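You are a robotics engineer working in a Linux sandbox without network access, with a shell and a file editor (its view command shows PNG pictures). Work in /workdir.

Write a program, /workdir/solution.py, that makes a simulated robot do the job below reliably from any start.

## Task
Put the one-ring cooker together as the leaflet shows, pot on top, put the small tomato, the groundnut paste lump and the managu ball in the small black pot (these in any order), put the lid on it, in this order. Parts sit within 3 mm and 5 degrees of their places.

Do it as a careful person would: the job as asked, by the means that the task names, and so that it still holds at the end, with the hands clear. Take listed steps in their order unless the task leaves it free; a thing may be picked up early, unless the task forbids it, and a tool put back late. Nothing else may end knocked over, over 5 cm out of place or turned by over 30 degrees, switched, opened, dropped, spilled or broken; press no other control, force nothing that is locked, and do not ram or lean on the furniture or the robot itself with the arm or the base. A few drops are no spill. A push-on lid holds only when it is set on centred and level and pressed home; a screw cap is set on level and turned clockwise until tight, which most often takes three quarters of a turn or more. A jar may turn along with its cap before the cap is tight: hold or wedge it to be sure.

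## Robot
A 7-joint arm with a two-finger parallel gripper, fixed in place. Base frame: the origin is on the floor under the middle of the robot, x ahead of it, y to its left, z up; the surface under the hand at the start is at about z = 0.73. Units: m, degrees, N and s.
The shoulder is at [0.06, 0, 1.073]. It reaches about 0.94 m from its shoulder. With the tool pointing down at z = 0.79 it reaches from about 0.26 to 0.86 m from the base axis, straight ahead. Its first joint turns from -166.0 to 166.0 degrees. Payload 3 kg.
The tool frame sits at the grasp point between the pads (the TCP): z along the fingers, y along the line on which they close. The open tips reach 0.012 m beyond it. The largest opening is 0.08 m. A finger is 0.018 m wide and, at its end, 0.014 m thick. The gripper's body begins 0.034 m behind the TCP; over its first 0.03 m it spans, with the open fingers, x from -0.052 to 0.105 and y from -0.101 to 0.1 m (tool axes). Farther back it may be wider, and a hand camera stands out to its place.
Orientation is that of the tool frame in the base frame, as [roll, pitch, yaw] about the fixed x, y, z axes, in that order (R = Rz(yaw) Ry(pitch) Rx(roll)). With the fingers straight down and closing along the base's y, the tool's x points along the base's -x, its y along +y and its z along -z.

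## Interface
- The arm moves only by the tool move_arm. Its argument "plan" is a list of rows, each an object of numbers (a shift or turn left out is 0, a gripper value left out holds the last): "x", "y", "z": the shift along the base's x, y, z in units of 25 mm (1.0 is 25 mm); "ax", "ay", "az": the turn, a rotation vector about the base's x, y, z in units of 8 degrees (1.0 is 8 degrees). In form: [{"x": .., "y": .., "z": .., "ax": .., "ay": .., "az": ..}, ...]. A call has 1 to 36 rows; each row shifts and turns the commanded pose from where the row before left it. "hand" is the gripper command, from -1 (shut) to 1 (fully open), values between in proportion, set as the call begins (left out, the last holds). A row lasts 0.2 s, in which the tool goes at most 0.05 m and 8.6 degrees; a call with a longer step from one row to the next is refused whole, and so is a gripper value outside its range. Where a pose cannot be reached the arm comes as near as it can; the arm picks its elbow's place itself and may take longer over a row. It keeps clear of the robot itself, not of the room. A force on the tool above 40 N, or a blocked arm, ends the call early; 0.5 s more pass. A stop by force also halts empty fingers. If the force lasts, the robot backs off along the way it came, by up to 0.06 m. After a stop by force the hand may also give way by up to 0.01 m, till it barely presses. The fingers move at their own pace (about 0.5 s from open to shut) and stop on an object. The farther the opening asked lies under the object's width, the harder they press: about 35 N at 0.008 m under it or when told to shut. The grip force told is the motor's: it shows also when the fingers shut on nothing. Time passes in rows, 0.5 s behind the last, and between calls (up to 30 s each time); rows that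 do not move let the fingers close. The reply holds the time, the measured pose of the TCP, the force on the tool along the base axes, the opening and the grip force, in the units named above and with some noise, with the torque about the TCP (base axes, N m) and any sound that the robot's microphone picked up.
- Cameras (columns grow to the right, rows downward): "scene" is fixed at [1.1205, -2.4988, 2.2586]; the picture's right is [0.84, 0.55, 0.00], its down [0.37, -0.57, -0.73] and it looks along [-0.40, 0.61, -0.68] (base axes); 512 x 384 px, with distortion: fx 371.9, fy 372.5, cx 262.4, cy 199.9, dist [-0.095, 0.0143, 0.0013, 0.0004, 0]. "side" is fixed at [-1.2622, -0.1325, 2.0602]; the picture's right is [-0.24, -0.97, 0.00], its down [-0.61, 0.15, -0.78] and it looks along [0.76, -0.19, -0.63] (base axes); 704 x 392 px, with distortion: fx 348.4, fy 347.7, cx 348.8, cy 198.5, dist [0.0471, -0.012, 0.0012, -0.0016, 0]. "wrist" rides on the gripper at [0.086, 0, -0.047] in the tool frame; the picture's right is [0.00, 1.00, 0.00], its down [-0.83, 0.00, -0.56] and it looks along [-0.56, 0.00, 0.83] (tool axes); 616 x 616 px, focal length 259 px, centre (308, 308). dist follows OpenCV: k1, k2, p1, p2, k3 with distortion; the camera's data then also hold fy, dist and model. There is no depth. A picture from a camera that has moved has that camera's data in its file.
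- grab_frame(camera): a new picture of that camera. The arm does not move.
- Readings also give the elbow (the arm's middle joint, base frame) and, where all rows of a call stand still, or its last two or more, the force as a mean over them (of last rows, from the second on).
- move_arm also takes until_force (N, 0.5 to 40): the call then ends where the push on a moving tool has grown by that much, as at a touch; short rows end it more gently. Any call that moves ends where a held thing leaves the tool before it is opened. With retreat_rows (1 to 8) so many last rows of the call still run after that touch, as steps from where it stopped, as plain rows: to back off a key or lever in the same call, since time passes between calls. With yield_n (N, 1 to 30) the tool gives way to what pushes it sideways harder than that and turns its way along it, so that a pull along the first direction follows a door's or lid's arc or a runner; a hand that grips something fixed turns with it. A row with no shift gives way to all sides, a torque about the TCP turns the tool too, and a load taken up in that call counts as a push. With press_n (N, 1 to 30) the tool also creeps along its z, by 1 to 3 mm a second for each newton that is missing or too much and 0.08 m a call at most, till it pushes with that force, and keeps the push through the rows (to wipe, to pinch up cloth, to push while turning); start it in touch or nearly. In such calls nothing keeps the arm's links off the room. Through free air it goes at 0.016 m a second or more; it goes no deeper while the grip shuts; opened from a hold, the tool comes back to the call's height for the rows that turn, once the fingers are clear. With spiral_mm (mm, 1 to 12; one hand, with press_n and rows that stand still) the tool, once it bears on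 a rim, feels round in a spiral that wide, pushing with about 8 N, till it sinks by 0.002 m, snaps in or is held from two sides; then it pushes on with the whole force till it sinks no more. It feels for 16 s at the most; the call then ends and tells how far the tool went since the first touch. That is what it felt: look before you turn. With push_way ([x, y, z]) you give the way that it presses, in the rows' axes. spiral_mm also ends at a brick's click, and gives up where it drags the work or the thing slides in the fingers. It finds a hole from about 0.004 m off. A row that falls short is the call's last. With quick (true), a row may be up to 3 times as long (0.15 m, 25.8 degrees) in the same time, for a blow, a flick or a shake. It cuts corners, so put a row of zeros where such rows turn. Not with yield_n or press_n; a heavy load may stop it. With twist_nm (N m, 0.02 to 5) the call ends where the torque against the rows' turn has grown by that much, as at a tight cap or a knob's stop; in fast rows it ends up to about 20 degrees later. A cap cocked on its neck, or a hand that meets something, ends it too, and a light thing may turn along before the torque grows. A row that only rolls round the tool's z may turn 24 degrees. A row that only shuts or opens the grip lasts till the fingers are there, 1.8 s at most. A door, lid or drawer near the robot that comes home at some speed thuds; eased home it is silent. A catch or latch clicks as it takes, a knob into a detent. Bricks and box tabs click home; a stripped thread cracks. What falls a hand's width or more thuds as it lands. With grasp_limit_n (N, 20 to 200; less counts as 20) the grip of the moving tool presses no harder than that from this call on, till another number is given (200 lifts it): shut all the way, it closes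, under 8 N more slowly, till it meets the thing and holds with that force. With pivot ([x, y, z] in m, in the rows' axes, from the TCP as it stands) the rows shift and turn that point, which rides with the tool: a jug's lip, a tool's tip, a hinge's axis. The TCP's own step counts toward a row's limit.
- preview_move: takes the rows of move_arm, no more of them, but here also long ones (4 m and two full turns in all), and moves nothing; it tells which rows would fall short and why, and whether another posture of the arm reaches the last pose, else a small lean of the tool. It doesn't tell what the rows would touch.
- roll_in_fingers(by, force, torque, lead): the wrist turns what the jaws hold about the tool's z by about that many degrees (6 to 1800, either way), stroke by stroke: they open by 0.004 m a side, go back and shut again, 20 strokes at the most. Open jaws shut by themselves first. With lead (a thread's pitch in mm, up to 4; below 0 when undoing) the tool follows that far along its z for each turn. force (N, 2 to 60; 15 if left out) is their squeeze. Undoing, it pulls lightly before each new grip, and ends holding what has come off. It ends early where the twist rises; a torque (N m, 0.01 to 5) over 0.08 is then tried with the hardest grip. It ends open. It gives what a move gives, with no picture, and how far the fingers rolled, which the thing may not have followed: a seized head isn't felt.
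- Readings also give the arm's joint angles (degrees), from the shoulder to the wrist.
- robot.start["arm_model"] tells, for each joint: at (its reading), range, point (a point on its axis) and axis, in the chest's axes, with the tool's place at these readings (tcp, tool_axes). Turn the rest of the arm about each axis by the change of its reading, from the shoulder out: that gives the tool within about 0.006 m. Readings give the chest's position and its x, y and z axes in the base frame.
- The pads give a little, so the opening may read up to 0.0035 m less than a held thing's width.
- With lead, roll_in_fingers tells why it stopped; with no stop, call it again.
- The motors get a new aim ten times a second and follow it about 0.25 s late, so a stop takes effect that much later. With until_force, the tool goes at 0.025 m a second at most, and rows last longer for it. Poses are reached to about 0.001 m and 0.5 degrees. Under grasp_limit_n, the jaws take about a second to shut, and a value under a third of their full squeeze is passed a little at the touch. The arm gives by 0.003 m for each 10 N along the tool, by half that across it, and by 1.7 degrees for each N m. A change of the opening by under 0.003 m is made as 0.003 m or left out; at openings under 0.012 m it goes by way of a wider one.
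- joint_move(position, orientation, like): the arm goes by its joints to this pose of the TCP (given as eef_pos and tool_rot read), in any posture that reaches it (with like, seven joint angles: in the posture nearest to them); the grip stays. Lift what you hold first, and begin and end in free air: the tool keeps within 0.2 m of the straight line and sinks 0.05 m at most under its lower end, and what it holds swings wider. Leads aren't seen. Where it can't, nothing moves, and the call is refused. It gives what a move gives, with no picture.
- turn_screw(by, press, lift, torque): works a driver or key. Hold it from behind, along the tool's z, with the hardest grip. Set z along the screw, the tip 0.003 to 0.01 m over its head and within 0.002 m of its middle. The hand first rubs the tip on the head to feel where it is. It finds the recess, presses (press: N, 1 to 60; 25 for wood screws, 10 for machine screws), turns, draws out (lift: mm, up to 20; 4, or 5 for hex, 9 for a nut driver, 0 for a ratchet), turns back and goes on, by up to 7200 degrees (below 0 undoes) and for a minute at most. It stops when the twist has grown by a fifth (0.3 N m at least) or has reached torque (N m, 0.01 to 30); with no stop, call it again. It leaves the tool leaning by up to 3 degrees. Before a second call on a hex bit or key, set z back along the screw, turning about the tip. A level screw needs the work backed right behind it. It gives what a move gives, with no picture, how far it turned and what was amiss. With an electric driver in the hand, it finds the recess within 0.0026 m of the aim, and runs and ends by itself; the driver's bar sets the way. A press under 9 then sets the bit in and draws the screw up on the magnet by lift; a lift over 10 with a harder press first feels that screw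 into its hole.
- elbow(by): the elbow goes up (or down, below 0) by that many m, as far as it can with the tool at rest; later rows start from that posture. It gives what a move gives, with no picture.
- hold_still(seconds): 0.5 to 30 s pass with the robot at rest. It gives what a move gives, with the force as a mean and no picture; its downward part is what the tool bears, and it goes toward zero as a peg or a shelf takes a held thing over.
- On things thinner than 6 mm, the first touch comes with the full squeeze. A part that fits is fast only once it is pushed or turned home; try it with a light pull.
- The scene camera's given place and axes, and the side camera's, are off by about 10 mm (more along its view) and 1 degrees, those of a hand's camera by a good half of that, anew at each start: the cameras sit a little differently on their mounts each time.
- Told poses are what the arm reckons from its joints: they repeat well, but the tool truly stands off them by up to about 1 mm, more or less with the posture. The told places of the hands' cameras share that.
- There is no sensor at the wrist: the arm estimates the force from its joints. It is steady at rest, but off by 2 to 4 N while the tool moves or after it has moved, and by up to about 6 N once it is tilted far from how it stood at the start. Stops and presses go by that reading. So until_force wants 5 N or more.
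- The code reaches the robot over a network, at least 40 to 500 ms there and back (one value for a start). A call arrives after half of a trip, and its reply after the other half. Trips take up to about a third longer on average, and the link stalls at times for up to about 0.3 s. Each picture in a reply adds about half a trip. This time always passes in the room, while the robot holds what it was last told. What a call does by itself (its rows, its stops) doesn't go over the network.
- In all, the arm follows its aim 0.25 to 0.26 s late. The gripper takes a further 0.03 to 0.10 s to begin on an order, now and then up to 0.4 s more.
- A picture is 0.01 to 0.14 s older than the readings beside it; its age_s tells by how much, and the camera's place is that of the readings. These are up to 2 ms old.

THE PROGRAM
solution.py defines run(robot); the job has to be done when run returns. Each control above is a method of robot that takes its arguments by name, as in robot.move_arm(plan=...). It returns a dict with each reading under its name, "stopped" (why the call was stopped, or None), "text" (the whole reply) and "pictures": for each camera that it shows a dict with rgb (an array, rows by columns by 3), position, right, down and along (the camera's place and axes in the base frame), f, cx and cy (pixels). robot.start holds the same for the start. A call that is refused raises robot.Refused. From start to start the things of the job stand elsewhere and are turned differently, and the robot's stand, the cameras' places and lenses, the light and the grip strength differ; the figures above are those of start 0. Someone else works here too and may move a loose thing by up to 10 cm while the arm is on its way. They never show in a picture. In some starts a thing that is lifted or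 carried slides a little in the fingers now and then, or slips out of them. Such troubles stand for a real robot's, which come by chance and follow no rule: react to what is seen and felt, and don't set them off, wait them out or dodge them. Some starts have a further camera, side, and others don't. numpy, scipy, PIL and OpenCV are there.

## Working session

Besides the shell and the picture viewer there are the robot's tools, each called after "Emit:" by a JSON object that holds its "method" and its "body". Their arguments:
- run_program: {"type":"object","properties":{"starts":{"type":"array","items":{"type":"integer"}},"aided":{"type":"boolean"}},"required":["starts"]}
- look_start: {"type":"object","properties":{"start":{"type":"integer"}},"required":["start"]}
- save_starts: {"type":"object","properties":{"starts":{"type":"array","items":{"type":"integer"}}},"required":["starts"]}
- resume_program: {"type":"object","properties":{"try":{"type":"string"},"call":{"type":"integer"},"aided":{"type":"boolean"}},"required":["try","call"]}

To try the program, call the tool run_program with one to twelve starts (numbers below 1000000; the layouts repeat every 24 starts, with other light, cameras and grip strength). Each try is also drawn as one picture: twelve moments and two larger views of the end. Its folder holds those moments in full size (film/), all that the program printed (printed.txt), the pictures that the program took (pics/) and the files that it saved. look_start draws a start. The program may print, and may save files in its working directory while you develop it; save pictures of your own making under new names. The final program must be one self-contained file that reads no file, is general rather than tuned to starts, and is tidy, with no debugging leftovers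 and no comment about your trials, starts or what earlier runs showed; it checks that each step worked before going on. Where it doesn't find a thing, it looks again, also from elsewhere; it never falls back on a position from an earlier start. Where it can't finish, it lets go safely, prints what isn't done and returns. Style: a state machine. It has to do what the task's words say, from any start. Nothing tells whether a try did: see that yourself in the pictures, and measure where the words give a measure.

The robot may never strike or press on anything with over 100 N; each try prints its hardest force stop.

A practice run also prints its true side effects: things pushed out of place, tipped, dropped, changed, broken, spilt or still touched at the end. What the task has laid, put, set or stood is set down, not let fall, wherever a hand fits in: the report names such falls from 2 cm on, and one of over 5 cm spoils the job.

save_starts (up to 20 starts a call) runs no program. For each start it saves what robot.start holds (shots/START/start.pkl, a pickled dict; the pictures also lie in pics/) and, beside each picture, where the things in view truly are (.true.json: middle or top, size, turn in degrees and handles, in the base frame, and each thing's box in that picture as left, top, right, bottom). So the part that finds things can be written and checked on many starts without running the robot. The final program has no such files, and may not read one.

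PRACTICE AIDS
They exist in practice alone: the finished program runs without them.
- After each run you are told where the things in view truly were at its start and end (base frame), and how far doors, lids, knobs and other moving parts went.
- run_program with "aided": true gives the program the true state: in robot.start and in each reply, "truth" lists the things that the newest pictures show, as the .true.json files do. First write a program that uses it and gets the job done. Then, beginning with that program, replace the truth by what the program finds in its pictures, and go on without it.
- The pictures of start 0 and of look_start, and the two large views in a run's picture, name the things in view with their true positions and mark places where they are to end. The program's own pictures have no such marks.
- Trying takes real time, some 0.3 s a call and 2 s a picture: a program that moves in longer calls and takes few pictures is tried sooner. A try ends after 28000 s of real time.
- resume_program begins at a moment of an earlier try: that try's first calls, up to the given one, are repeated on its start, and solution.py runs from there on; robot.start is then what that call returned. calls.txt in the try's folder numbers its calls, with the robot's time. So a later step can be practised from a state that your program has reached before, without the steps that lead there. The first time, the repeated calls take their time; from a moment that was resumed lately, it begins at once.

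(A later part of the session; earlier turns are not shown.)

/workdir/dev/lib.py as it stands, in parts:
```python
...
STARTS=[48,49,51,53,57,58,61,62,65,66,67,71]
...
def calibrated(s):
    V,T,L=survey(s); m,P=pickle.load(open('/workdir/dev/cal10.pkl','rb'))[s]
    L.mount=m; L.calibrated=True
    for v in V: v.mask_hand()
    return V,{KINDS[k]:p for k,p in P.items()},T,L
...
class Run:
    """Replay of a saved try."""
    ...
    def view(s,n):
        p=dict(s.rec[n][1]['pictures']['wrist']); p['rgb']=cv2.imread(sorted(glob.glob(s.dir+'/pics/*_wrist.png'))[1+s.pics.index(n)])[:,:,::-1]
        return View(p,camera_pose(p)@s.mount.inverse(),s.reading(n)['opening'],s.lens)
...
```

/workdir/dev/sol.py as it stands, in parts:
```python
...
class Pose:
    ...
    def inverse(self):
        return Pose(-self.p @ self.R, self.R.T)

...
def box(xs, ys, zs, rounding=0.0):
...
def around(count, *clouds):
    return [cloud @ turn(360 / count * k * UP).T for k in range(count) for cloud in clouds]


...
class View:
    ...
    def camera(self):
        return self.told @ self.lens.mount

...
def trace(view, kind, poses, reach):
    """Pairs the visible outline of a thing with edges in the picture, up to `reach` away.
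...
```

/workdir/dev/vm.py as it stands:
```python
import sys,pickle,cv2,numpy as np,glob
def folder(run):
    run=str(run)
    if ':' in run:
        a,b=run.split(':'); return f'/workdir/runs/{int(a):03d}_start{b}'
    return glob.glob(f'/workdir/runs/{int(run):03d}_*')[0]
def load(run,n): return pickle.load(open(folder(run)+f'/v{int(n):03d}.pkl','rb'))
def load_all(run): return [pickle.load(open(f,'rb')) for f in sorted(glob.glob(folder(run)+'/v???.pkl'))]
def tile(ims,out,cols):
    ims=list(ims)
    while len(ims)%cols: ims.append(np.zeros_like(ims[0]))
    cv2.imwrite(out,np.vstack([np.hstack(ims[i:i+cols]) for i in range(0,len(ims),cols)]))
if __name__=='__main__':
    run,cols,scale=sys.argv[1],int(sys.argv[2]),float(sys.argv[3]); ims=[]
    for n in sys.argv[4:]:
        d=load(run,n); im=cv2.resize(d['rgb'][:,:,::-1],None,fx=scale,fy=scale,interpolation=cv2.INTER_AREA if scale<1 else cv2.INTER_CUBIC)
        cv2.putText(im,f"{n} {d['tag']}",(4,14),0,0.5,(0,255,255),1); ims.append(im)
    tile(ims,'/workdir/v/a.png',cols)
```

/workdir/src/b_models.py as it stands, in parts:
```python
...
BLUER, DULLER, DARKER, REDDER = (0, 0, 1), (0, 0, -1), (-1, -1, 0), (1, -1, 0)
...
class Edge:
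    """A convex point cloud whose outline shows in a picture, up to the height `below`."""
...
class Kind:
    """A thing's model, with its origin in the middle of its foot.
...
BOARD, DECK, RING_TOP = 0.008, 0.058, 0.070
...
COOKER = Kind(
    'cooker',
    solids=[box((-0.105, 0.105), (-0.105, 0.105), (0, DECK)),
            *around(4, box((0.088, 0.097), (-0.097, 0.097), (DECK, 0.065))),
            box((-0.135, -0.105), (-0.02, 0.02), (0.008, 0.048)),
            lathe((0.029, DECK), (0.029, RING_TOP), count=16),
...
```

View /workdir/v/a.png

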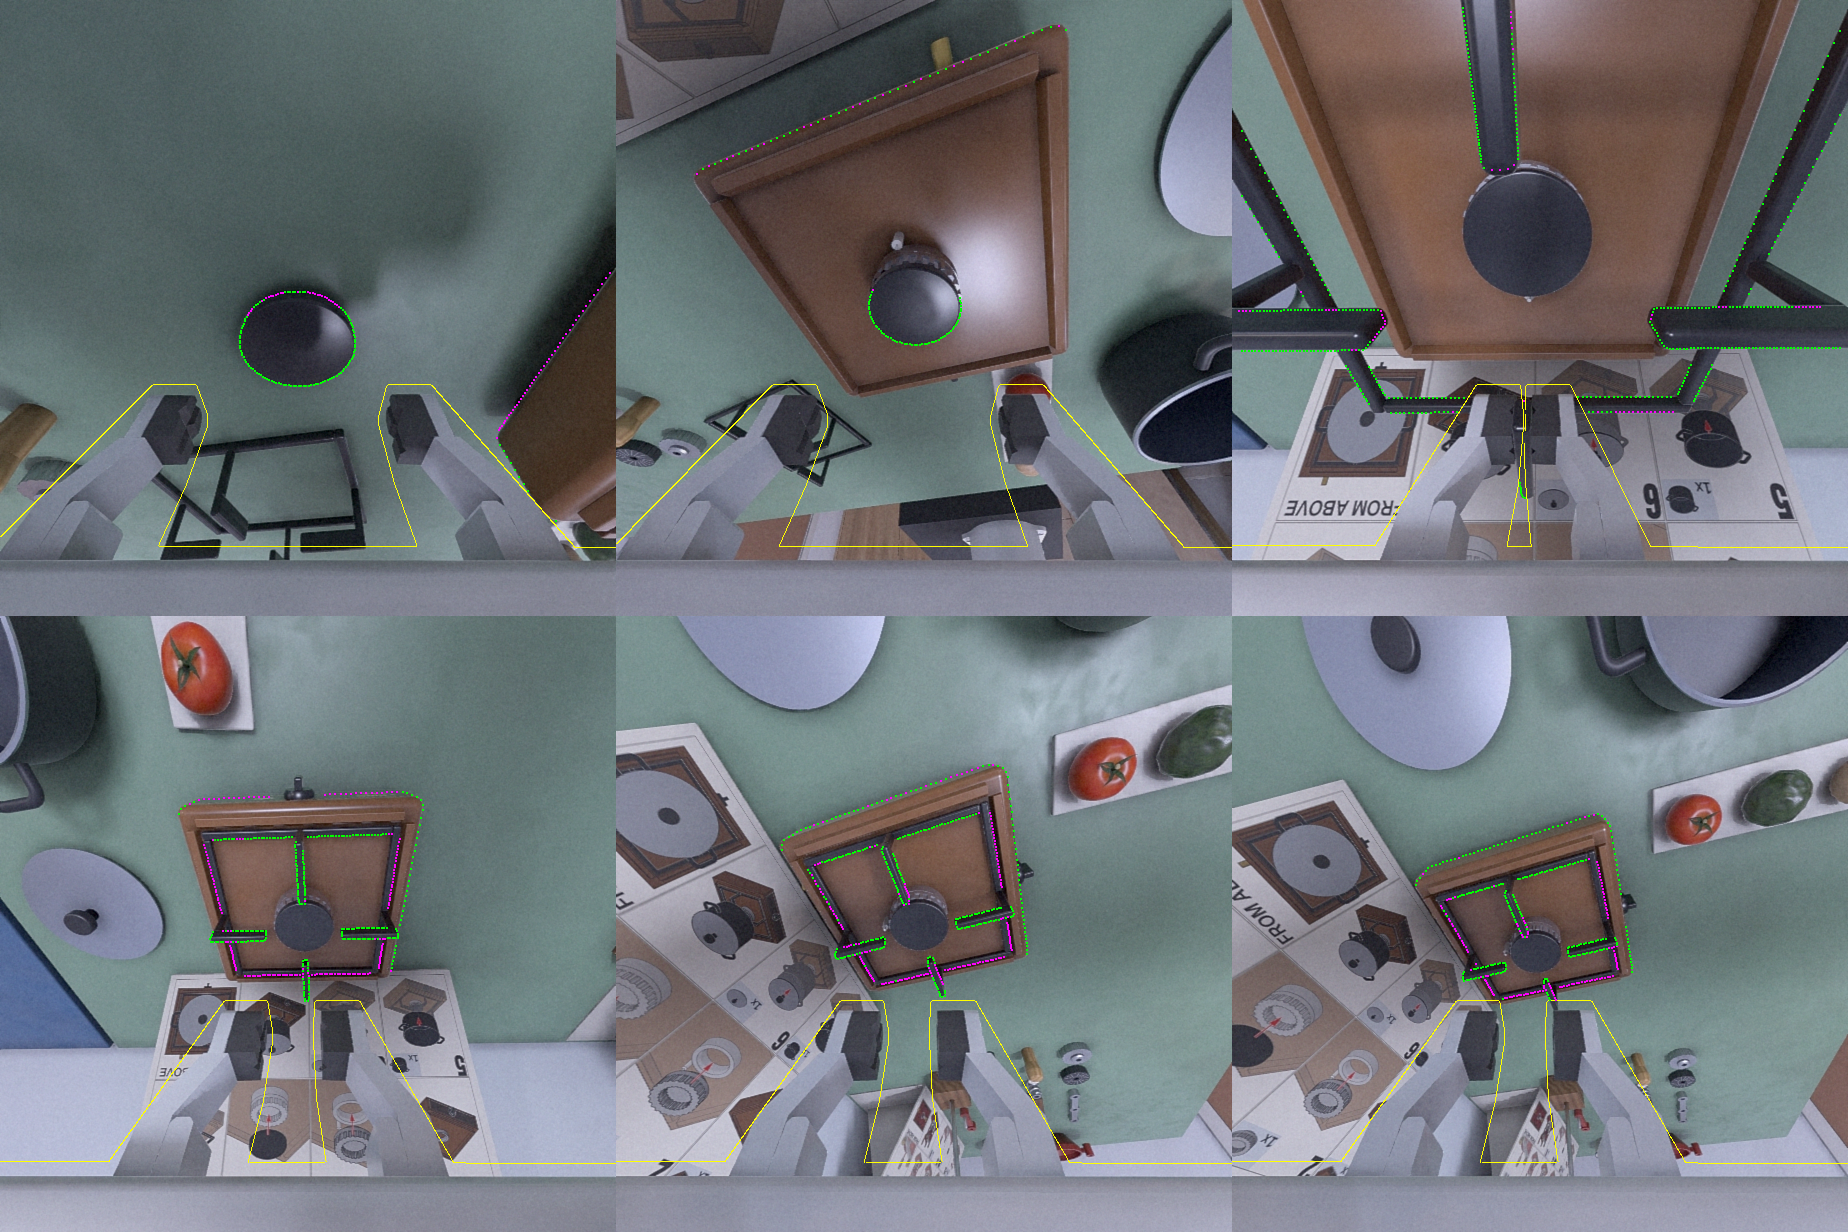

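```bash
cd /workdir/dev; cat > t_lip.py <<'EOF'
from lib import *
from scipy.optimize import minimize
D=[]
for s in STARTS[:8]:
    V,P,T,L=calibrated(s); D.append(([v for v in V if v.tag in('near','far','close')],P))
r=Run('15:75')
for n in (59,61,70,78,80): D.append(([r.view(n)],{COOKER:r.poses[COOKER]}))
body=box((-0.105, 0.105), (-0.105, 0.105), (0.008, DECK), rounding=0.009)
def test(a,z,w):
    k=Kind('c',COOKER.solids,[Edge(np.vstack([body,*around(4,box((0.09,a),(-w,w),(0.06,z)))]),REDDER)],COOKER.marks,90); O=[]
    for V,P in D:
        Q={(k if kk is COOKER else kk):p for kk,p in P.items()}
        for v in V:
            pts,n,o,sc=trace(v,k,Q,0.003); loc=Q[k].inverse()(pts); m=loc[:,2]>0.0625; el=np.degrees(np.arcsin((v.camera.p[2]-pts[:,2])/np.linalg.norm(v.camera.p-pts,axis=1)))
            O+=list(zip(o[m]/sc[m]*1000,el[m],abs(loc[m,:2]).min(1)))
    O=np.array(O); return len(O),[(lo,round(float(np.nanmedian(O[(O[:,1]>lo)&(O[:,1]<=lo+10),0])),2)) for lo in (20,30,40,50) if ((O[:,1]>lo)&(O[:,1]<=lo+10)).any()],[round(float(np.nanmedian(O[(O[:,2]>lo)&(O[:,2]<=lo+.005),0])),2) for lo in (.07,.075,.08,.085,.09) if ((O[:,2]>lo)&(O[:,2]<=lo+.005)).any()],np.nanpercentile(abs(O[:,0]),[50,80]).round(2)
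for a in ((0.097,0.065,0.088),(0.097,0.066,0.088),(0.096,0.066,0.094)): print(a,test(*a))
EOF
python3 t_lip.py
```

```text
(0.097, 0.065, 0.088) (2905, [(30, -1.36), (40, -1.19), (50, -0.88)], [-1.18, -1.23, -1.24, -2.14, -1.47], array([1.23, 1.79]))
(0.097, 0.066, 0.088) (3146, [(30, -2.2), (40, -1.91), (50, -0.89)], [-1.96, -1.91, -1.92, -2.61, -2.47], array([1.96, 2.59]))
(0.096, 0.066, 0.094) (2956, [(30, -1.54), (40, -1.2), (50, -0.77)], [-1.24, -1.26, -1.27, -2.32, -3.69], array([1.31, 2.05]))
```

```bash
cd /workdir/dev; sed -i 's/^for a in ((0.097.*/for a in ((0.096,0.0642,0.085),(0.095,0.065,0.085),(0.097,0.0635,0.085),(0.0955,0.0645,0.088)): print(a,test(*a))/' t_lip.py; python3 t_lip.py
```

```text
(0.096, 0.0642, 0.085) (2483, [(30, 0.05), (40, 0.13), (50, 0.32)], [0.07, 0.09, 0.06, -0.73], array([0.33, 0.77]))
(0.095, 0.065, 0.085) (2401, [(30, 0.06), (40, 0.26), (50, 0.55)], [0.14, 0.15, 0.2, -0.79], array([0.39, 0.83]))
(0.097, 0.0635, 0.085) (2561, [(30, -0.07), (40, -0.08), (50, -0.07)], [-0.1, -0.11, -0.11, -0.35], array([0.33, 0.73]))
(0.0955, 0.0645, 0.088) (2543, [(30, 0.14), (40, 0.25), (50, 0.58)], [0.23, 0.22, 0.22, -1.15, -1.59], array([0.42, 0.85]))
```

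```bash
cd /workdir; ls; wc -l src/*.py dev/*.py; cat src/a_geometry.py src/b_models.py
```

```text
dev
mont.py
pics
runs
shots
show.py
solution.py
src
start0
v
   115 src/a_geometry.py
   125 src/b_models.py
   309 src/c_vision.py
   238 src/d_plan.py
    69 src/e_arm.py
   440 src/f_job.py
    48 dev/base.py
     4 dev/build.py
    22 dev/col.py
    74 dev/dims.py
    60 dev/harness.py
    30 dev/layouts.py
    73 dev/lib.py
    21 dev/ortho.py
    51 dev/proto.py
    52 dev/proto2.py
    37 dev/sift_cal.py
  1296 dev/sol.py
    17 dev/t_cal.py
    26 dev/t_col.py
    38 dev/t_dims.py
    21 dev/t_edge.py
    17 dev/t_lip.py
    23 dev/t_plan.py
    27 dev/t_spot.py
    25 dev/t_why.py
    18 dev/vm.py
  3276 total
"""Builds the one-ring cooker as its leaflet shows, fills the pot and puts the lid on.

Things are found in the wrist camera's pictures by their colours, and measured by fitting the
outlines of simple models. A state machine takes them one by one: locate, plan, approach, grasp,
carry, set down, verify. Units: m, N and degrees.
"""
from collections import Counter
from dataclasses import dataclass, field
from enum import Enum, auto
from functools import cached_property
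from itertools import product

import cv2
import numpy as np
from scipy.spatial import ConvexHull
from scipy.spatial.transform import Rotation

TABLE = 0.73
SHOULDER = np.array([0.06, 0.0, 1.073])
CAMERA = np.array([0.0858, 0.0, -0.047])
UP = np.array([0.0, 0.0, 1.0])
FINGERS_DOWN = np.diag([-1.0, 1.0, -1.0])


# ------------------------------------------------------------------ geometry

def unit(angle):
    return np.array([np.cos(np.radians(angle)), np.sin(np.radians(angle)), 0.0])


def wrap(angle, period=360.0):
    return (angle + period / 2) % period - period / 2


def turn(vector):
    return Rotation.from_rotvec(vector, degrees=True).as_matrix()


def azimuth(point):
    return np.degrees(np.arctan2(point[1] - SHOULDER[1], point[0] - SHOULDER[0]))


def polar(angle, radius, z):
    return np.array([*(SHOULDER + radius * unit(angle))[:2], z])


def gap(a, b):
    return np.linalg.norm(a[:2] - b[:2])


@dataclass
class Pose:
    p: np.ndarray
    R: np.ndarray = field(default_factory=lambda: np.eye(3))

    def __matmul__(self, other):
        return Pose(self(other.p), self.R @ other.R)

    def __call__(self, points):
        return np.asarray(points) @ self.R.T + self.p

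    def inverse(self):
        return Pose(-self.p @ self.R, self.R.T)

    def raised(self, height):
        return Pose(self.p + height * UP, self.R)

    def angle_to(self, other):
        return np.degrees(Rotation.from_matrix(other.R @ self.R.T).magnitude())

    @property
    def yaw(self):
        return np.degrees(np.arctan2(self.R[1, 0] - self.R[0, 1], self.R[0, 0] + self.R[1, 1]))

    @property
    def tilt(self):
        return np.degrees(np.arccos(np.clip(self.R[2, 2], -1, 1)))


def level(point, yaw=0.0):
    return Pose(np.array(point, float), turn(yaw * UP))


def hand_pose(point, spin, pitch=0.0, roll=0.0):
    """The tool spun about the vertical, pitched (camera up) and rolled over one finger."""
    return Pose(np.array(point, float), turn(spin * UP) @ FINGERS_DOWN @ turn([roll, pitch, 0]))


def ring(radius, z, count=48):
    angles = np.arange(count) * 2 * np.pi / count
    return np.c_[radius * np.cos(angles), radius * np.sin(angles), np.full(count, z)]


def lathe(*profile, count=48):
    return np.vstack([ring(radius, z, count) for radius, z in profile])


def box(xs, ys, zs, rounding=0.0):
    corners = np.array(list(product(xs, ys, zs)), float)
    if not rounding:
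        return corners
    signs = np.sign(corners - corners.mean(0))
    ways = np.array([w for w in product((0, 0.5, 1), repeat=3) if max(w) == 1])
    ways /= np.linalg.norm(ways, axis=1, keepdims=True)
    return (corners[:, None] + signs[:, None] * rounding * (ways - 1)).reshape(-1, 3)


def ball(width, height):
    angles = np.radians(np.arange(-75, 76, 15))
    return lathe(*zip(width / 2 * np.cos(angles), height / 2 * (1 + np.sin(angles))), count=24)


def around(count, *clouds):
    return [cloud @ turn(360 / count * k * UP).T for k in range(count) for cloud in clouds]


# ------------------------------------------------------------------ what the things look like

# Colours beside the table's, as log(G/R), log(B/G), log(G): mean and spread.
PAINTS = {
    'table': ((-0.01, 0.01, 0.0), (0.04, 0.04, 0.35)),
    'steel': ((-0.17, 0.22, 0.1), (0.035, 0.045, 0.3)),
    'black': ((-0.12, 0.25, -1.15), (0.08, 0.13, 0.4)),
    'brown': ((-0.54, -0.13, -0.5), (0.08, 0.11, 0.3)),
    'white': ((-0.20, 0.11, 0.3), (0.035, 0.04, 0.3)),
    'red': ((-1.05, -0.23, -0.7), (0.22, 0.15, 0.3)),
    'leaf': ((-0.04, -0.12, -0.6), (0.06, 0.09, 0.25)),
    'tan': ((-0.38, -0.07, 0.08), (0.04, 0.05, 0.25)),
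}

# Weights of R, G and B under which the inside of an outline is brighter than its outside.
BLUER, DULLER, DARKER, REDDER = (0, 0, 1), (0, 0, -1), (-1, -1, 0), (1, -1, 0)


def band(inner, outer):
    return lambda x, y: (np.hypot(x, y) >= inner) & (np.hypot(x, y) <= outer)


def frame(inner, outer):
    return lambda x, y: np.abs(np.maximum(abs(x), abs(y)) - (inner + outer) / 2) <= (outer - inner) / 2


def bars(start, end, half_width, both=False):
    def along_x(x, y):
        return (abs(x) >= start) & (abs(x) <= end) & (abs(y) <= half_width)
    return lambda x, y: along_x(x, y) | (both & along_x(y, x))


@dataclass
class Edge:
    """A convex point cloud whose outline shows in a picture, up to the height `below`."""
    cloud: np.ndarray
    contrast: tuple
    below: float = 1.0


def holds(cloud, other):
    middle = (other.min(0) + other.max(0)) / 2
    return bool(np.all((middle > cloud.min(0) - 0.002) & (middle < cloud.max(0) + 0.002)))


class Kind:
    """A thing's model, with its origin in the middle of its foot.

    solids: convex point clouds that make up its body.
    edges: the outlines by which it is measured; it strays from them by about `roughness`.
    marks: (paint, height, region) as seen from above; 'ground' is whatever it rests on.
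    period: the turn after which it looks the same; 0 for a round thing.
    """

    def __init__(self, name, solids, edges, marks, period=0, roughness=0.0003):
        self.name, self.solids, self.edges, self.marks = name, solids, edges, marks
        self.period, self.roughness = period, roughness
        self.points = np.vstack(solids)
        self.height = self.points[:, 2].max()
        self.radius = np.hypot(*self.points[:, :2].T).max()
        self.faces = [np.unique(ConvexHull(s).equations.round(6), axis=0) for s in solids]
        self.apart = [[not (holds(s, e.cloud) or holds(e.cloud, s)) for s in solids] for e in edges]


def food(name, paint, contrast, width, height, roughness):
    marks = [(paint, 0.7 * height, band(0, 0.018)), ('ground', 0.5 * height, band(0.033, 0.042))]
    return Kind(name, [ball(width, height)], [Edge(ball(width, height), contrast)], marks, roughness=roughness)


BOARD, DECK, RING_TOP = 0.008, 0.058, 0.070
POT_RIM, POT_MOUTH, POT_HEIGHT, POT_FLOOR = 0.0773, 0.075, 0.078, 0.004
LEAFLET_SLOPE = 2.2
LID_KNOB = lathe((0.0155, 0.031), (0.0155, 0.039))

COOKER = Kind(
    'cooker',
    solids=[box((-0.105, 0.105), (-0.105, 0.105), (0, DECK)),
            *around(4, box((0.088, 0.097), (-0.097, 0.097), (DECK, 0.065))),
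            box((-0.135, -0.105), (-0.02, 0.02), (0.008, 0.048)),
            lathe((0.029, DECK), (0.029, RING_TOP), count=16),
            box((0.036, 0.044), (-0.004, 0.004), (DECK, 0.079))],
    edges=[Edge(box((-0.105, 0.105), (-0.105, 0.105), (0.008, DECK), rounding=0.009), REDDER),
           Edge(ring(0.0292, RING_TOP), BLUER)],
    marks=[('brown', DECK, frame(0.088, 0.102)), ('ground', 0.03, frame(0.125, 0.145))], period=90)
CROWN = Kind(
    'burner crown',
    solids=[lathe((0.02, 0), (0.029, 0.008), (0.029, 0.021), count=16)],
    edges=[Edge(ring(0.0283, 0.021), BLUER), Edge(ring(0.0185, 0.021), DULLER)],
    marks=[('steel', 0.021, band(0, 0.027)), ('ground', 0.015, band(0.034, 0.044))], roughness=0.0009)
CAP = Kind(
    'burner cap',
    solids=[lathe((0.017, 0), (0.028, 0.006), (0.028, 0.015), count=16)],
    edges=[Edge(lathe((0.0278, 0.007), (0.0278, 0.0133)), DARKER)],
    marks=[('black', 0.014, band(0, 0.025)), ('ground', 0.01, band(0.033, 0.043))])
SUPPORT = Kind(
    'pan support',
    solids=around(4, box((0.079, 0.085), (-0.085, 0.085), (0, 0.006)),
                  box((0.034, 0.085), (-0.003, 0.003), (0.034, 0.046)),
                  box((0.079, 0.085), (-0.003, 0.003), (0.006, 0.034))),
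    edges=[Edge(bar, DARKER) for bar in around(4, box((0.0785, 0.0848), (-0.085, 0.085), (0.0003, 0.006), 0.001),
                                               box((0.035, 0.0845), (-0.0025, 0.0025), (0.0345, 0.0455), 0.001))],
    marks=[('black', 0.004, frame(0.079, 0.085)), ('black', 0.042, bars(0.038, 0.08, 0.003, both=True)),
           ('ground', 0.004, frame(0.05, 0.07))], period=90)
POT = Kind(
    'pot',
    solids=[lathe((0.075, 0), (0.079, POT_HEIGHT), count=24),
            *around(2, box((0.078, 0.107), (-0.026, 0.026), (0.06, 0.072)))],
    edges=[Edge(ring(0.0754, 0.0773), DULLER),
           Edge(lathe((0.073, 0.002), (0.0803, POT_HEIGHT)), DARKER, below=0.066),
           *[Edge(bar, DARKER) for bar in around(2, box((0.099, 0.1066), (-0.021, 0.021), (0.063, 0.0705), 0.0036))]],
    marks=[('black', POT_HEIGHT, band(0, 0.072)), ('ground', POT_HEIGHT, band(0.085, 0.097)),
           ('black', 0.068, bars(0.099, 0.107, 0.02))], period=180)
LID = Kind(
    'lid',
    solids=[lathe((0.072, 0), (0.081, 0.007), (0.081, 0.01), (0.016, 0.022), count=24), LID_KNOB[::3]],
    edges=[Edge(ring(0.0812, 0.0088), BLUER), Edge(LID_KNOB, DARKER)],
    marks=[('steel', 0.012, band(0.045, 0.076)), ('black', 0.039, band(0, 0.012)),
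           ('ground', 0.009, band(0.086, 0.098))])
TOMATO = food('tomato', 'red', REDDER, 0.049, 0.038, 0.001)
PASTE = food('groundnut paste', 'tan', (1, 0, -1), 0.048, 0.034, 0.0012)
MANAGU = food('managu ball', 'leaf', (0, 0.6, -1), 0.052, 0.040, 0.0016)
FOODS = (MANAGU, TOMATO, PASTE)
JOB = (CROWN, CAP, SUPPORT, POT, *FOODS, LID)
```

```bash
cd /workdir; cat src/c_vision.py
```

```text
# ------------------------------------------------------------------ pictures

def fingers(opening):
    """The two fingers as point clouds in the tool frame."""
    y = opening / 2
    one = np.vstack([box((-0.009, 0.009), (y, y + 0.012), (-0.01, 0.011)),
                     box((-0.011, 0.011), (y + 0.004, y + 0.026), (-0.04, -0.034))])
    return [one, one * [1, -1, 1]]


def camera_pose(picture):
    u, _, v = np.linalg.svd(np.array([picture[k] for k in ('right', 'down', 'along')]).T)
    return Pose(np.array(picture['position'], float), u @ v)


class Lens:
    """What all pictures share: the camera's true pose in its told frame, and the table's colour."""

    def __init__(self):
        self.mount = Pose(np.zeros(3))
        self.calibrated = False
        self.table = None


class View:
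    """One picture of the wrist camera."""

    def __init__(self, picture, tool, opening, lens):
        self.told = camera_pose(picture)
        self.tool, self.opening, self.lens, self.f = tool, opening, lens, picture['f']
        self.centre = np.array([picture['cx'], picture['cy']]) - 0.5
        self.rgb = np.asarray(picture['rgb'], np.float32)
        self.mask_hand()

    @property
    def camera(self):
        return self.told @ self.lens.mount

    def project(self, points):
        q = self.camera.inverse()(points)
        return np.where(q[..., 2:] > 0.01, q[..., :2] / np.maximum(q[..., 2:], 0.01) * self.f + self.centre, -1e4)

    def mask_hand(self):
        hand = np.zeros(self.rgb.shape[:2], np.uint8)
        for part in (*fingers(self.opening), box((-0.03, 0.022), (-0.1, 0.1), (-0.036, -0.035))):
            cv2.fillConvexPoly(hand, cv2.convexHull(np.int32(self.project(self.tool(part)))), 1)
        size = 11 if self.lens.calibrated else 55
        self.clear = 1 - np.float32(cv2.dilate(hand, np.ones((size, size), np.uint8)))

    @cached_property
    def colour(self):
        r, g, b = cv2.split(np.log(cv2.GaussianBlur(self.rgb, (0, 0), 0.7) + 4))
        return np.dstack([g - r, b - g, g])

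    @cached_property
    def paints(self):
        """For every pixel, how likely each paint is."""
        colour = self.colour - np.float32(self.lens.table)
        odds = {paint: (1 + np.square((colour - np.float32(mean)) / np.float32(spread)).sum(2) / 8) ** -5
                for paint, (mean, spread) in PAINTS.items()}
        total = sum(odds.values()) + 0.004
        return {paint: value / total for paint, value in odds.items()}


def sample(image, pixels, method=cv2.INTER_LINEAR):
    """The image at a grid of pixels; 0 outside it."""
    return cv2.remap(image, np.float32(pixels), None, method)


def hidden(eye, points, pose, faces, margin=0.0015):
    """Which points a convex solid covers as seen from the eye."""
    into = pose.inverse()
    start = into(eye)
    outside = faces[:, :3] @ start + faces[:, 3] - margin
    rate = (into(points) - start) @ faces[:, :3].T
    when = -outside / np.where(abs(rate) < 1e-9, 1e-9, rate)
    return np.where(rate < 0, when, 0).max(1) < np.where(rate >= 0, when, 1).min(1).clip(max=1)


def through_mouth(eye, points, pot):
    """Which points inside the pot show through its mouth."""
    start, ends = pot.inverse()(eye), pot.inverse()(points)
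    crossing = start + (ends - start) * (POT_HEIGHT - start[2]) / (ends[:, 2:] - start[2])
    return np.hypot(*crossing[:, :2].T) < POT_MOUTH - 0.003


def in_pot(pose, pot):
    return gap(pose.p, pot.p) < 0.065 and pot.p[2] - 0.01 < pose.p[2] < pot.p[2] + 0.045


def outline(view, cloud):
    """Points along a convex cloud's outline, with their pixels and outward normals."""
    corners = view.project(cloud)
    if corners.min() <= -1e4:
        return np.zeros((0, 3)), np.zeros((0, 2)), np.zeros((0, 2))
    first = cv2.convexHull(np.float32(corners), returnPoints=False)[:, 0]
    second = np.roll(first, -1)
    sides = corners[second] - corners[first]
    lengths = np.linalg.norm(sides, axis=1)
    ends = np.cumsum(lengths)
    walk = np.arange(1, ends[-1], max(2.5, min(ends[-1] / 150, 8)))
    k = np.searchsorted(ends, walk)
    share = ((ends[k] - walk) / lengths[k])[:, None]
    points = cloud[first[k]] * share + cloud[second[k]] * (1 - share)
    return points, view.project(points), sides[k, ::-1] * [1, -1] / lengths[k, None]


def find_edges(view, pixels, normals, contrast, span):
    """How far along each normal, within `span` pixels, the edge lies (nan where there is none)."""
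    steps = np.arange(-np.ceil(span) - 2.5, np.ceil(span) + 2.6, 0.5)
    across = pixels[:, None] + steps[None, :, None] * normals[:, None]
    sideways = normals[:, None, ::-1] * [1, -1]
    colours = np.mean([sample(view.rgb, across + k * sideways, cv2.INTER_CUBIC) for k in (-1, 0, 1)], axis=0)
    profile = colours @ np.float32(contrast / np.linalg.norm(contrast))
    drop = (profile[:, :-8] + profile[:, 2:-6] - profile[:, 6:-2] - profile[:, 8:]) / 2
    before, slope, after = (profile[:, k:k - 8] - profile[:, k + 2:k - 6] for k in (2, 3, 4))
    peaks, steps = (slope >= before) & (slope >= after) & (slope > 2) & (drop > 6), steps[4:-4]
    best = (peaks * np.sqrt(abs(slope)) / (1 + (steps / span) ** 2)).argmax(1)
    a, b, c = (values[np.arange(len(best)), best] for values in (before, slope, after))
    return np.where(peaks.any(1), steps[best] + 0.25 * (a - c) / np.minimum(a - 2 * b + c, -1e-6), np.nan)


def trace(view, kind, poses, reach):
    """Pairs the visible outline of a thing with edges in the picture, up to `reach` away.

    Returns the outline's points, pixel normals, edge offsets and the pixels per metre there.
    """
    pose, eye, found = poses[kind], view.camera.p, [np.zeros((0, 7))]
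    for edge, apart in zip(kind.edges, kind.apart):
        points, pixels, normals = outline(view, pose(edge.cloud))
        if not len(points):
            continue
        seen = (sample(view.clear, pixels[None])[0] > 0.99) & (abs(pixels - view.centre) < view.centre - 6).all(1)
        seen &= pose.inverse()(points)[:, 2] < edge.below
        for other, there in poses.items():
            rays = points - eye
            miss = np.linalg.norm(np.cross(rays, there.p - eye), axis=1) / np.linalg.norm(rays, axis=1)
            for k, faces in enumerate(other.faces):
                near = seen & (miss < np.hypot(other.radius, other.height) + 0.002)
                if near.any() and (other is not kind or apart[k]):
                    inside = other is POT and kind in FOODS and in_pot(pose, there)
                    seen[near] = through_mouth(eye, points[near], there) if inside else ~hidden(eye, points[near], there, faces)
        if seen.sum() > 3:
            points, pixels, normals = points[seen], pixels[seen], normals[seen]
            scale = view.f / ((points - eye) @ view.camera.R[:, 2])
            span = np.clip(max(reach, 3 * kind.roughness) * np.median(scale), 1.5, 30)
            offsets = find_edges(view, pixels, normals, edge.contrast, span)
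            found.append(np.c_[points, normals, offsets, scale])
    found = np.vstack(found)
    return found[:, :3], found[:, 3:5], found[:, 5], found[:, 6]


@dataclass
class Leeway:
    """How far a pose may be off, along and about the axes of `about` (the thing's own if left out)."""
    shifts: tuple = (0.01, 0.01, 1e-5)
    turns: tuple = (1e-3, 1e-3, 1e-3)
    about: Pose = None

    @property
    def stiffness(self):
        return np.array([*self.shifts, *np.radians(self.turns)]) ** -2.0


def resting(kind):
    return Leeway(turns=(1e-3, 1e-3, 5 if kind.period else 1e-3))


def askew(kind):
    return Leeway((0.01, 0.01, 0.01), (10, 10, 5 if kind.period else 1e-3))


def agreement(views, kind, poses):
    """The share of a thing's visible outline that lies on an edge, and how many points were tried."""
    traces = [trace(view, kind, poses, 0.001) for view in views]
    hits = np.concatenate([abs(offsets) < 2 * np.hypot(0.4, kind.roughness * scale) for _, _, offsets, scale in traces])
    return hits.sum() / max(len(hits), 25), len(hits)


def paint_share(views, kind, pose):
    """How much of the thing's main paint shows where it is taken to be."""
    paint, height, region = kind.marks[0]
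    patch = Sheet((0, 0), kind.radius, 0.002).xy.reshape(-1, 2)
    patch = patch[region(*patch.T)]
    points, amount, shown = pose(np.c_[patch, np.full(len(patch), height)]), 0, 1e-6
    for view in views:
        pixels = view.project(points)[None]
        amount += (sample(view.paints[paint], pixels) * sample(view.clear, pixels)).sum()
        shown += sample(view.clear, pixels).sum()
    return amount / shown


def fit(views, poses, free, reach, calibrate=False):
    """The poses after the things in `free` (kind: leeway) are moved until their outlines lie on the edges.

    `reach` is how far off they may be. With `calibrate`, the camera's mount is fitted as well.
    """
    poses, lens = dict(poses), views[0].lens
    frames = {kind: leeway.about or poses[kind] for kind, leeway in free.items()}
    mount = Leeway((0.01,) * 3, (1,) * 3) if calibrate else Leeway((1e-7,) * 3)
    stiffness = np.concatenate([leeway.stiffness for leeway in (*free.values(), mount)])
    total = np.zeros(len(stiffness))
    for span in (reach, reach, reach / 2, max(reach / 4, 0.001), 0.001, 0.001):
        table = []
        for (n, kind), view in product(enumerate(free), views):
            points, normals, offsets, scale = trace(view, kind, poses, span)
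            q = view.camera.inverse()(points)
            slope = np.c_[normals, -(normals * q[:, :2]).sum(1) / q[:, 2]] * scale[:, None]
            pull = slope @ view.camera.R.T @ frames[kind].R
            rows = np.zeros((len(points), len(total)))
            rows[:, 6 * n:6 * n + 6] = np.c_[pull, np.cross(frames[kind].inverse()(points), pull)]
            rows[:, -6:] = -np.c_[slope, np.cross(q, slope)]
            table.append(np.c_[rows, offsets, np.hypot(0.4, kind.roughness * scale), span * scale / 4])
        table = np.vstack(table)
        table = table[np.isfinite(table[:, -3])]
        rows, (offsets, noise, spread) = table[:, :-3], table[:, -3:].T
        step = np.zeros(len(total))
        for soften in (3, 2, 1, 1, 1):
            misfit = (offsets - rows @ step) / np.maximum(noise, soften * spread)
            weighted = rows.T * 0.2 / (noise * (1 + misfit ** 2)) ** 2
            step = np.linalg.solve(weighted @ rows + np.diag(stiffness), weighted @ offsets - stiffness * total)
        total += step
        changes = [Pose(change[:3], turn(np.degrees(change[3:]))) for change in step.reshape(-1, 6)]
        for kind, change in zip(free, changes):
            poses[kind] = frames[kind] @ change @ frames[kind].inverse() @ poses[kind]
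            frames[kind] = frames[kind] @ change
        if calibrate:
            lens.mount = lens.mount @ changes[-1]
    return poses


def by_its_teeth(view, poses):
    """The crown's pose, turned about its axis so that its x lies in a gap between two teeth."""
    angles = np.linspace(0, 2 * np.pi, 480, endpoint=False)
    pixels = view.project(poses[CROWN](ring(0.0283, CROWN.height, len(angles))))[None]
    light = sample(view.rgb[..., 2], pixels)[0]
    ripple = (light - np.roll(light, 10)) * sample(view.clear, pixels)[0]
    teeth = np.degrees(np.angle(ripple @ np.exp(24j * angles))) / 24
    return poses[CROWN] @ level(np.zeros(3), wrap(teeth + 7.5, 15))


class Sheet:
    """A square grid over the table."""

    def __init__(self, centre, half, cell):
        self.cell, self.size = cell, 2 * int(half / cell) + 1
        self.corner = np.array(centre[:2]) - self.size // 2 * cell
        self.xy = self.corner + cell * np.indices((self.size, self.size)).transpose(1, 2, 0)

    def index(self, points):
        return np.clip(np.rint((points[..., :2] - self.corner) / self.cell).astype(int), 0, self.size - 1)

    def pixels(self, view, z):
        return view.project(np.dstack([self.xy, np.full(self.xy.shape[:2], z)]))

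    def painted(self, views, paints, z):
        """How likely one of the paints is at the height z of each cell, and whether the cell was seen."""
        amount = weight = 0
        for view in views:
            pixels = self.pixels(view, z)
            rise = view.camera.p[2] - z
            steepness = rise / np.hypot(np.linalg.norm(self.xy - view.camera.p[:2], axis=2), rise)
            trust = sample(view.clear, pixels) * steepness ** 4 * (steepness > 0.4)
            amount = amount + trust * sample(sum(view.paints[paint] for paint in paints), pixels)
            weight = weight + trust
        return np.float32(amount / np.maximum(weight, 1e-6)), np.float32(weight > 1e-3)


def spot(views, kind, near, within, rest, ground):
    """The places that look most like the thing resting at a height on some ground: [(likeness, pose)]."""
    cell = 0.004 if kind.period else 0.003
    sheet, patch = Sheet(near, within + kind.radius + 0.025, cell), Sheet((0, 0), kind.radius + 0.025, cell)
    layers = [sheet.painted(views, ground if paint == 'ground' else [paint], rest + z) for paint, z, _ in kind.marks]
    yaws = np.arange(0, kind.period or 1, 4)
    scores = np.ones((len(yaws), sheet.size, sheet.size))
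    for score, yaw in zip(scores, yaws):
        x, y = (patch.xy @ turn(yaw * UP)[:2, :2]).transpose(2, 0, 1)
        for (amount, seen), (_, _, region) in zip(layers, kind.marks):
            stencil = np.float32(region(x, y) / region(x, y).sum())
            hit, shown = (cv2.filter2D(a, -1, stencil, borderType=cv2.BORDER_CONSTANT) for a in (amount * seen, seen))
            score *= hit / np.maximum(shown, 0.6)
    best, found = scores.max(0) * (np.linalg.norm(sheet.xy - near[:2], axis=2) < within), []
    for _ in range(3):
        at = np.unravel_index(best.argmax(), best.shape)
        found.append((best[at], level([*sheet.xy[at], rest], yaws[scores[:, at[0], at[1]].argmax()])))
        best[np.linalg.norm(sheet.xy - sheet.xy[at], axis=2) < 0.045] = 0
    return found


def has_bore(views, kind, pose):
    """Whether a disc has a dark hole in its middle, as the mill's burrs have."""
    top, depths = pose([0, 0, kind.height]), []
    patch = Sheet(top, 0.012, 0.001)
    middle = np.linalg.norm(patch.xy - top[:2], axis=2) < 0.007
    for view in views:
        pixels, ray = patch.pixels(view, top[2]), view.camera.p - top
        if sample(view.clear, pixels).min() > 0.99 and ray[2] > 0.7 * np.linalg.norm(ray):
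            light = sample(view.colour[..., 2], pixels)
            depths.append(np.median(light[~middle]) - light[middle].min())
    return bool(depths) and np.median(depths) > 0.3


def table_colour(views):
    """The colour of the green table top, or None if the pictures show too little of it."""
    colours = np.vstack([view.colour[::4, ::4].reshape(-1, 3) for view in views])
    green = colours[(colours[:, 0] > 0.08) & (colours[:, 1] < 0.08) & (colours[:, 2] > 3.5)]
    return np.median(green, axis=0) if len(green) > 1500 else None
```

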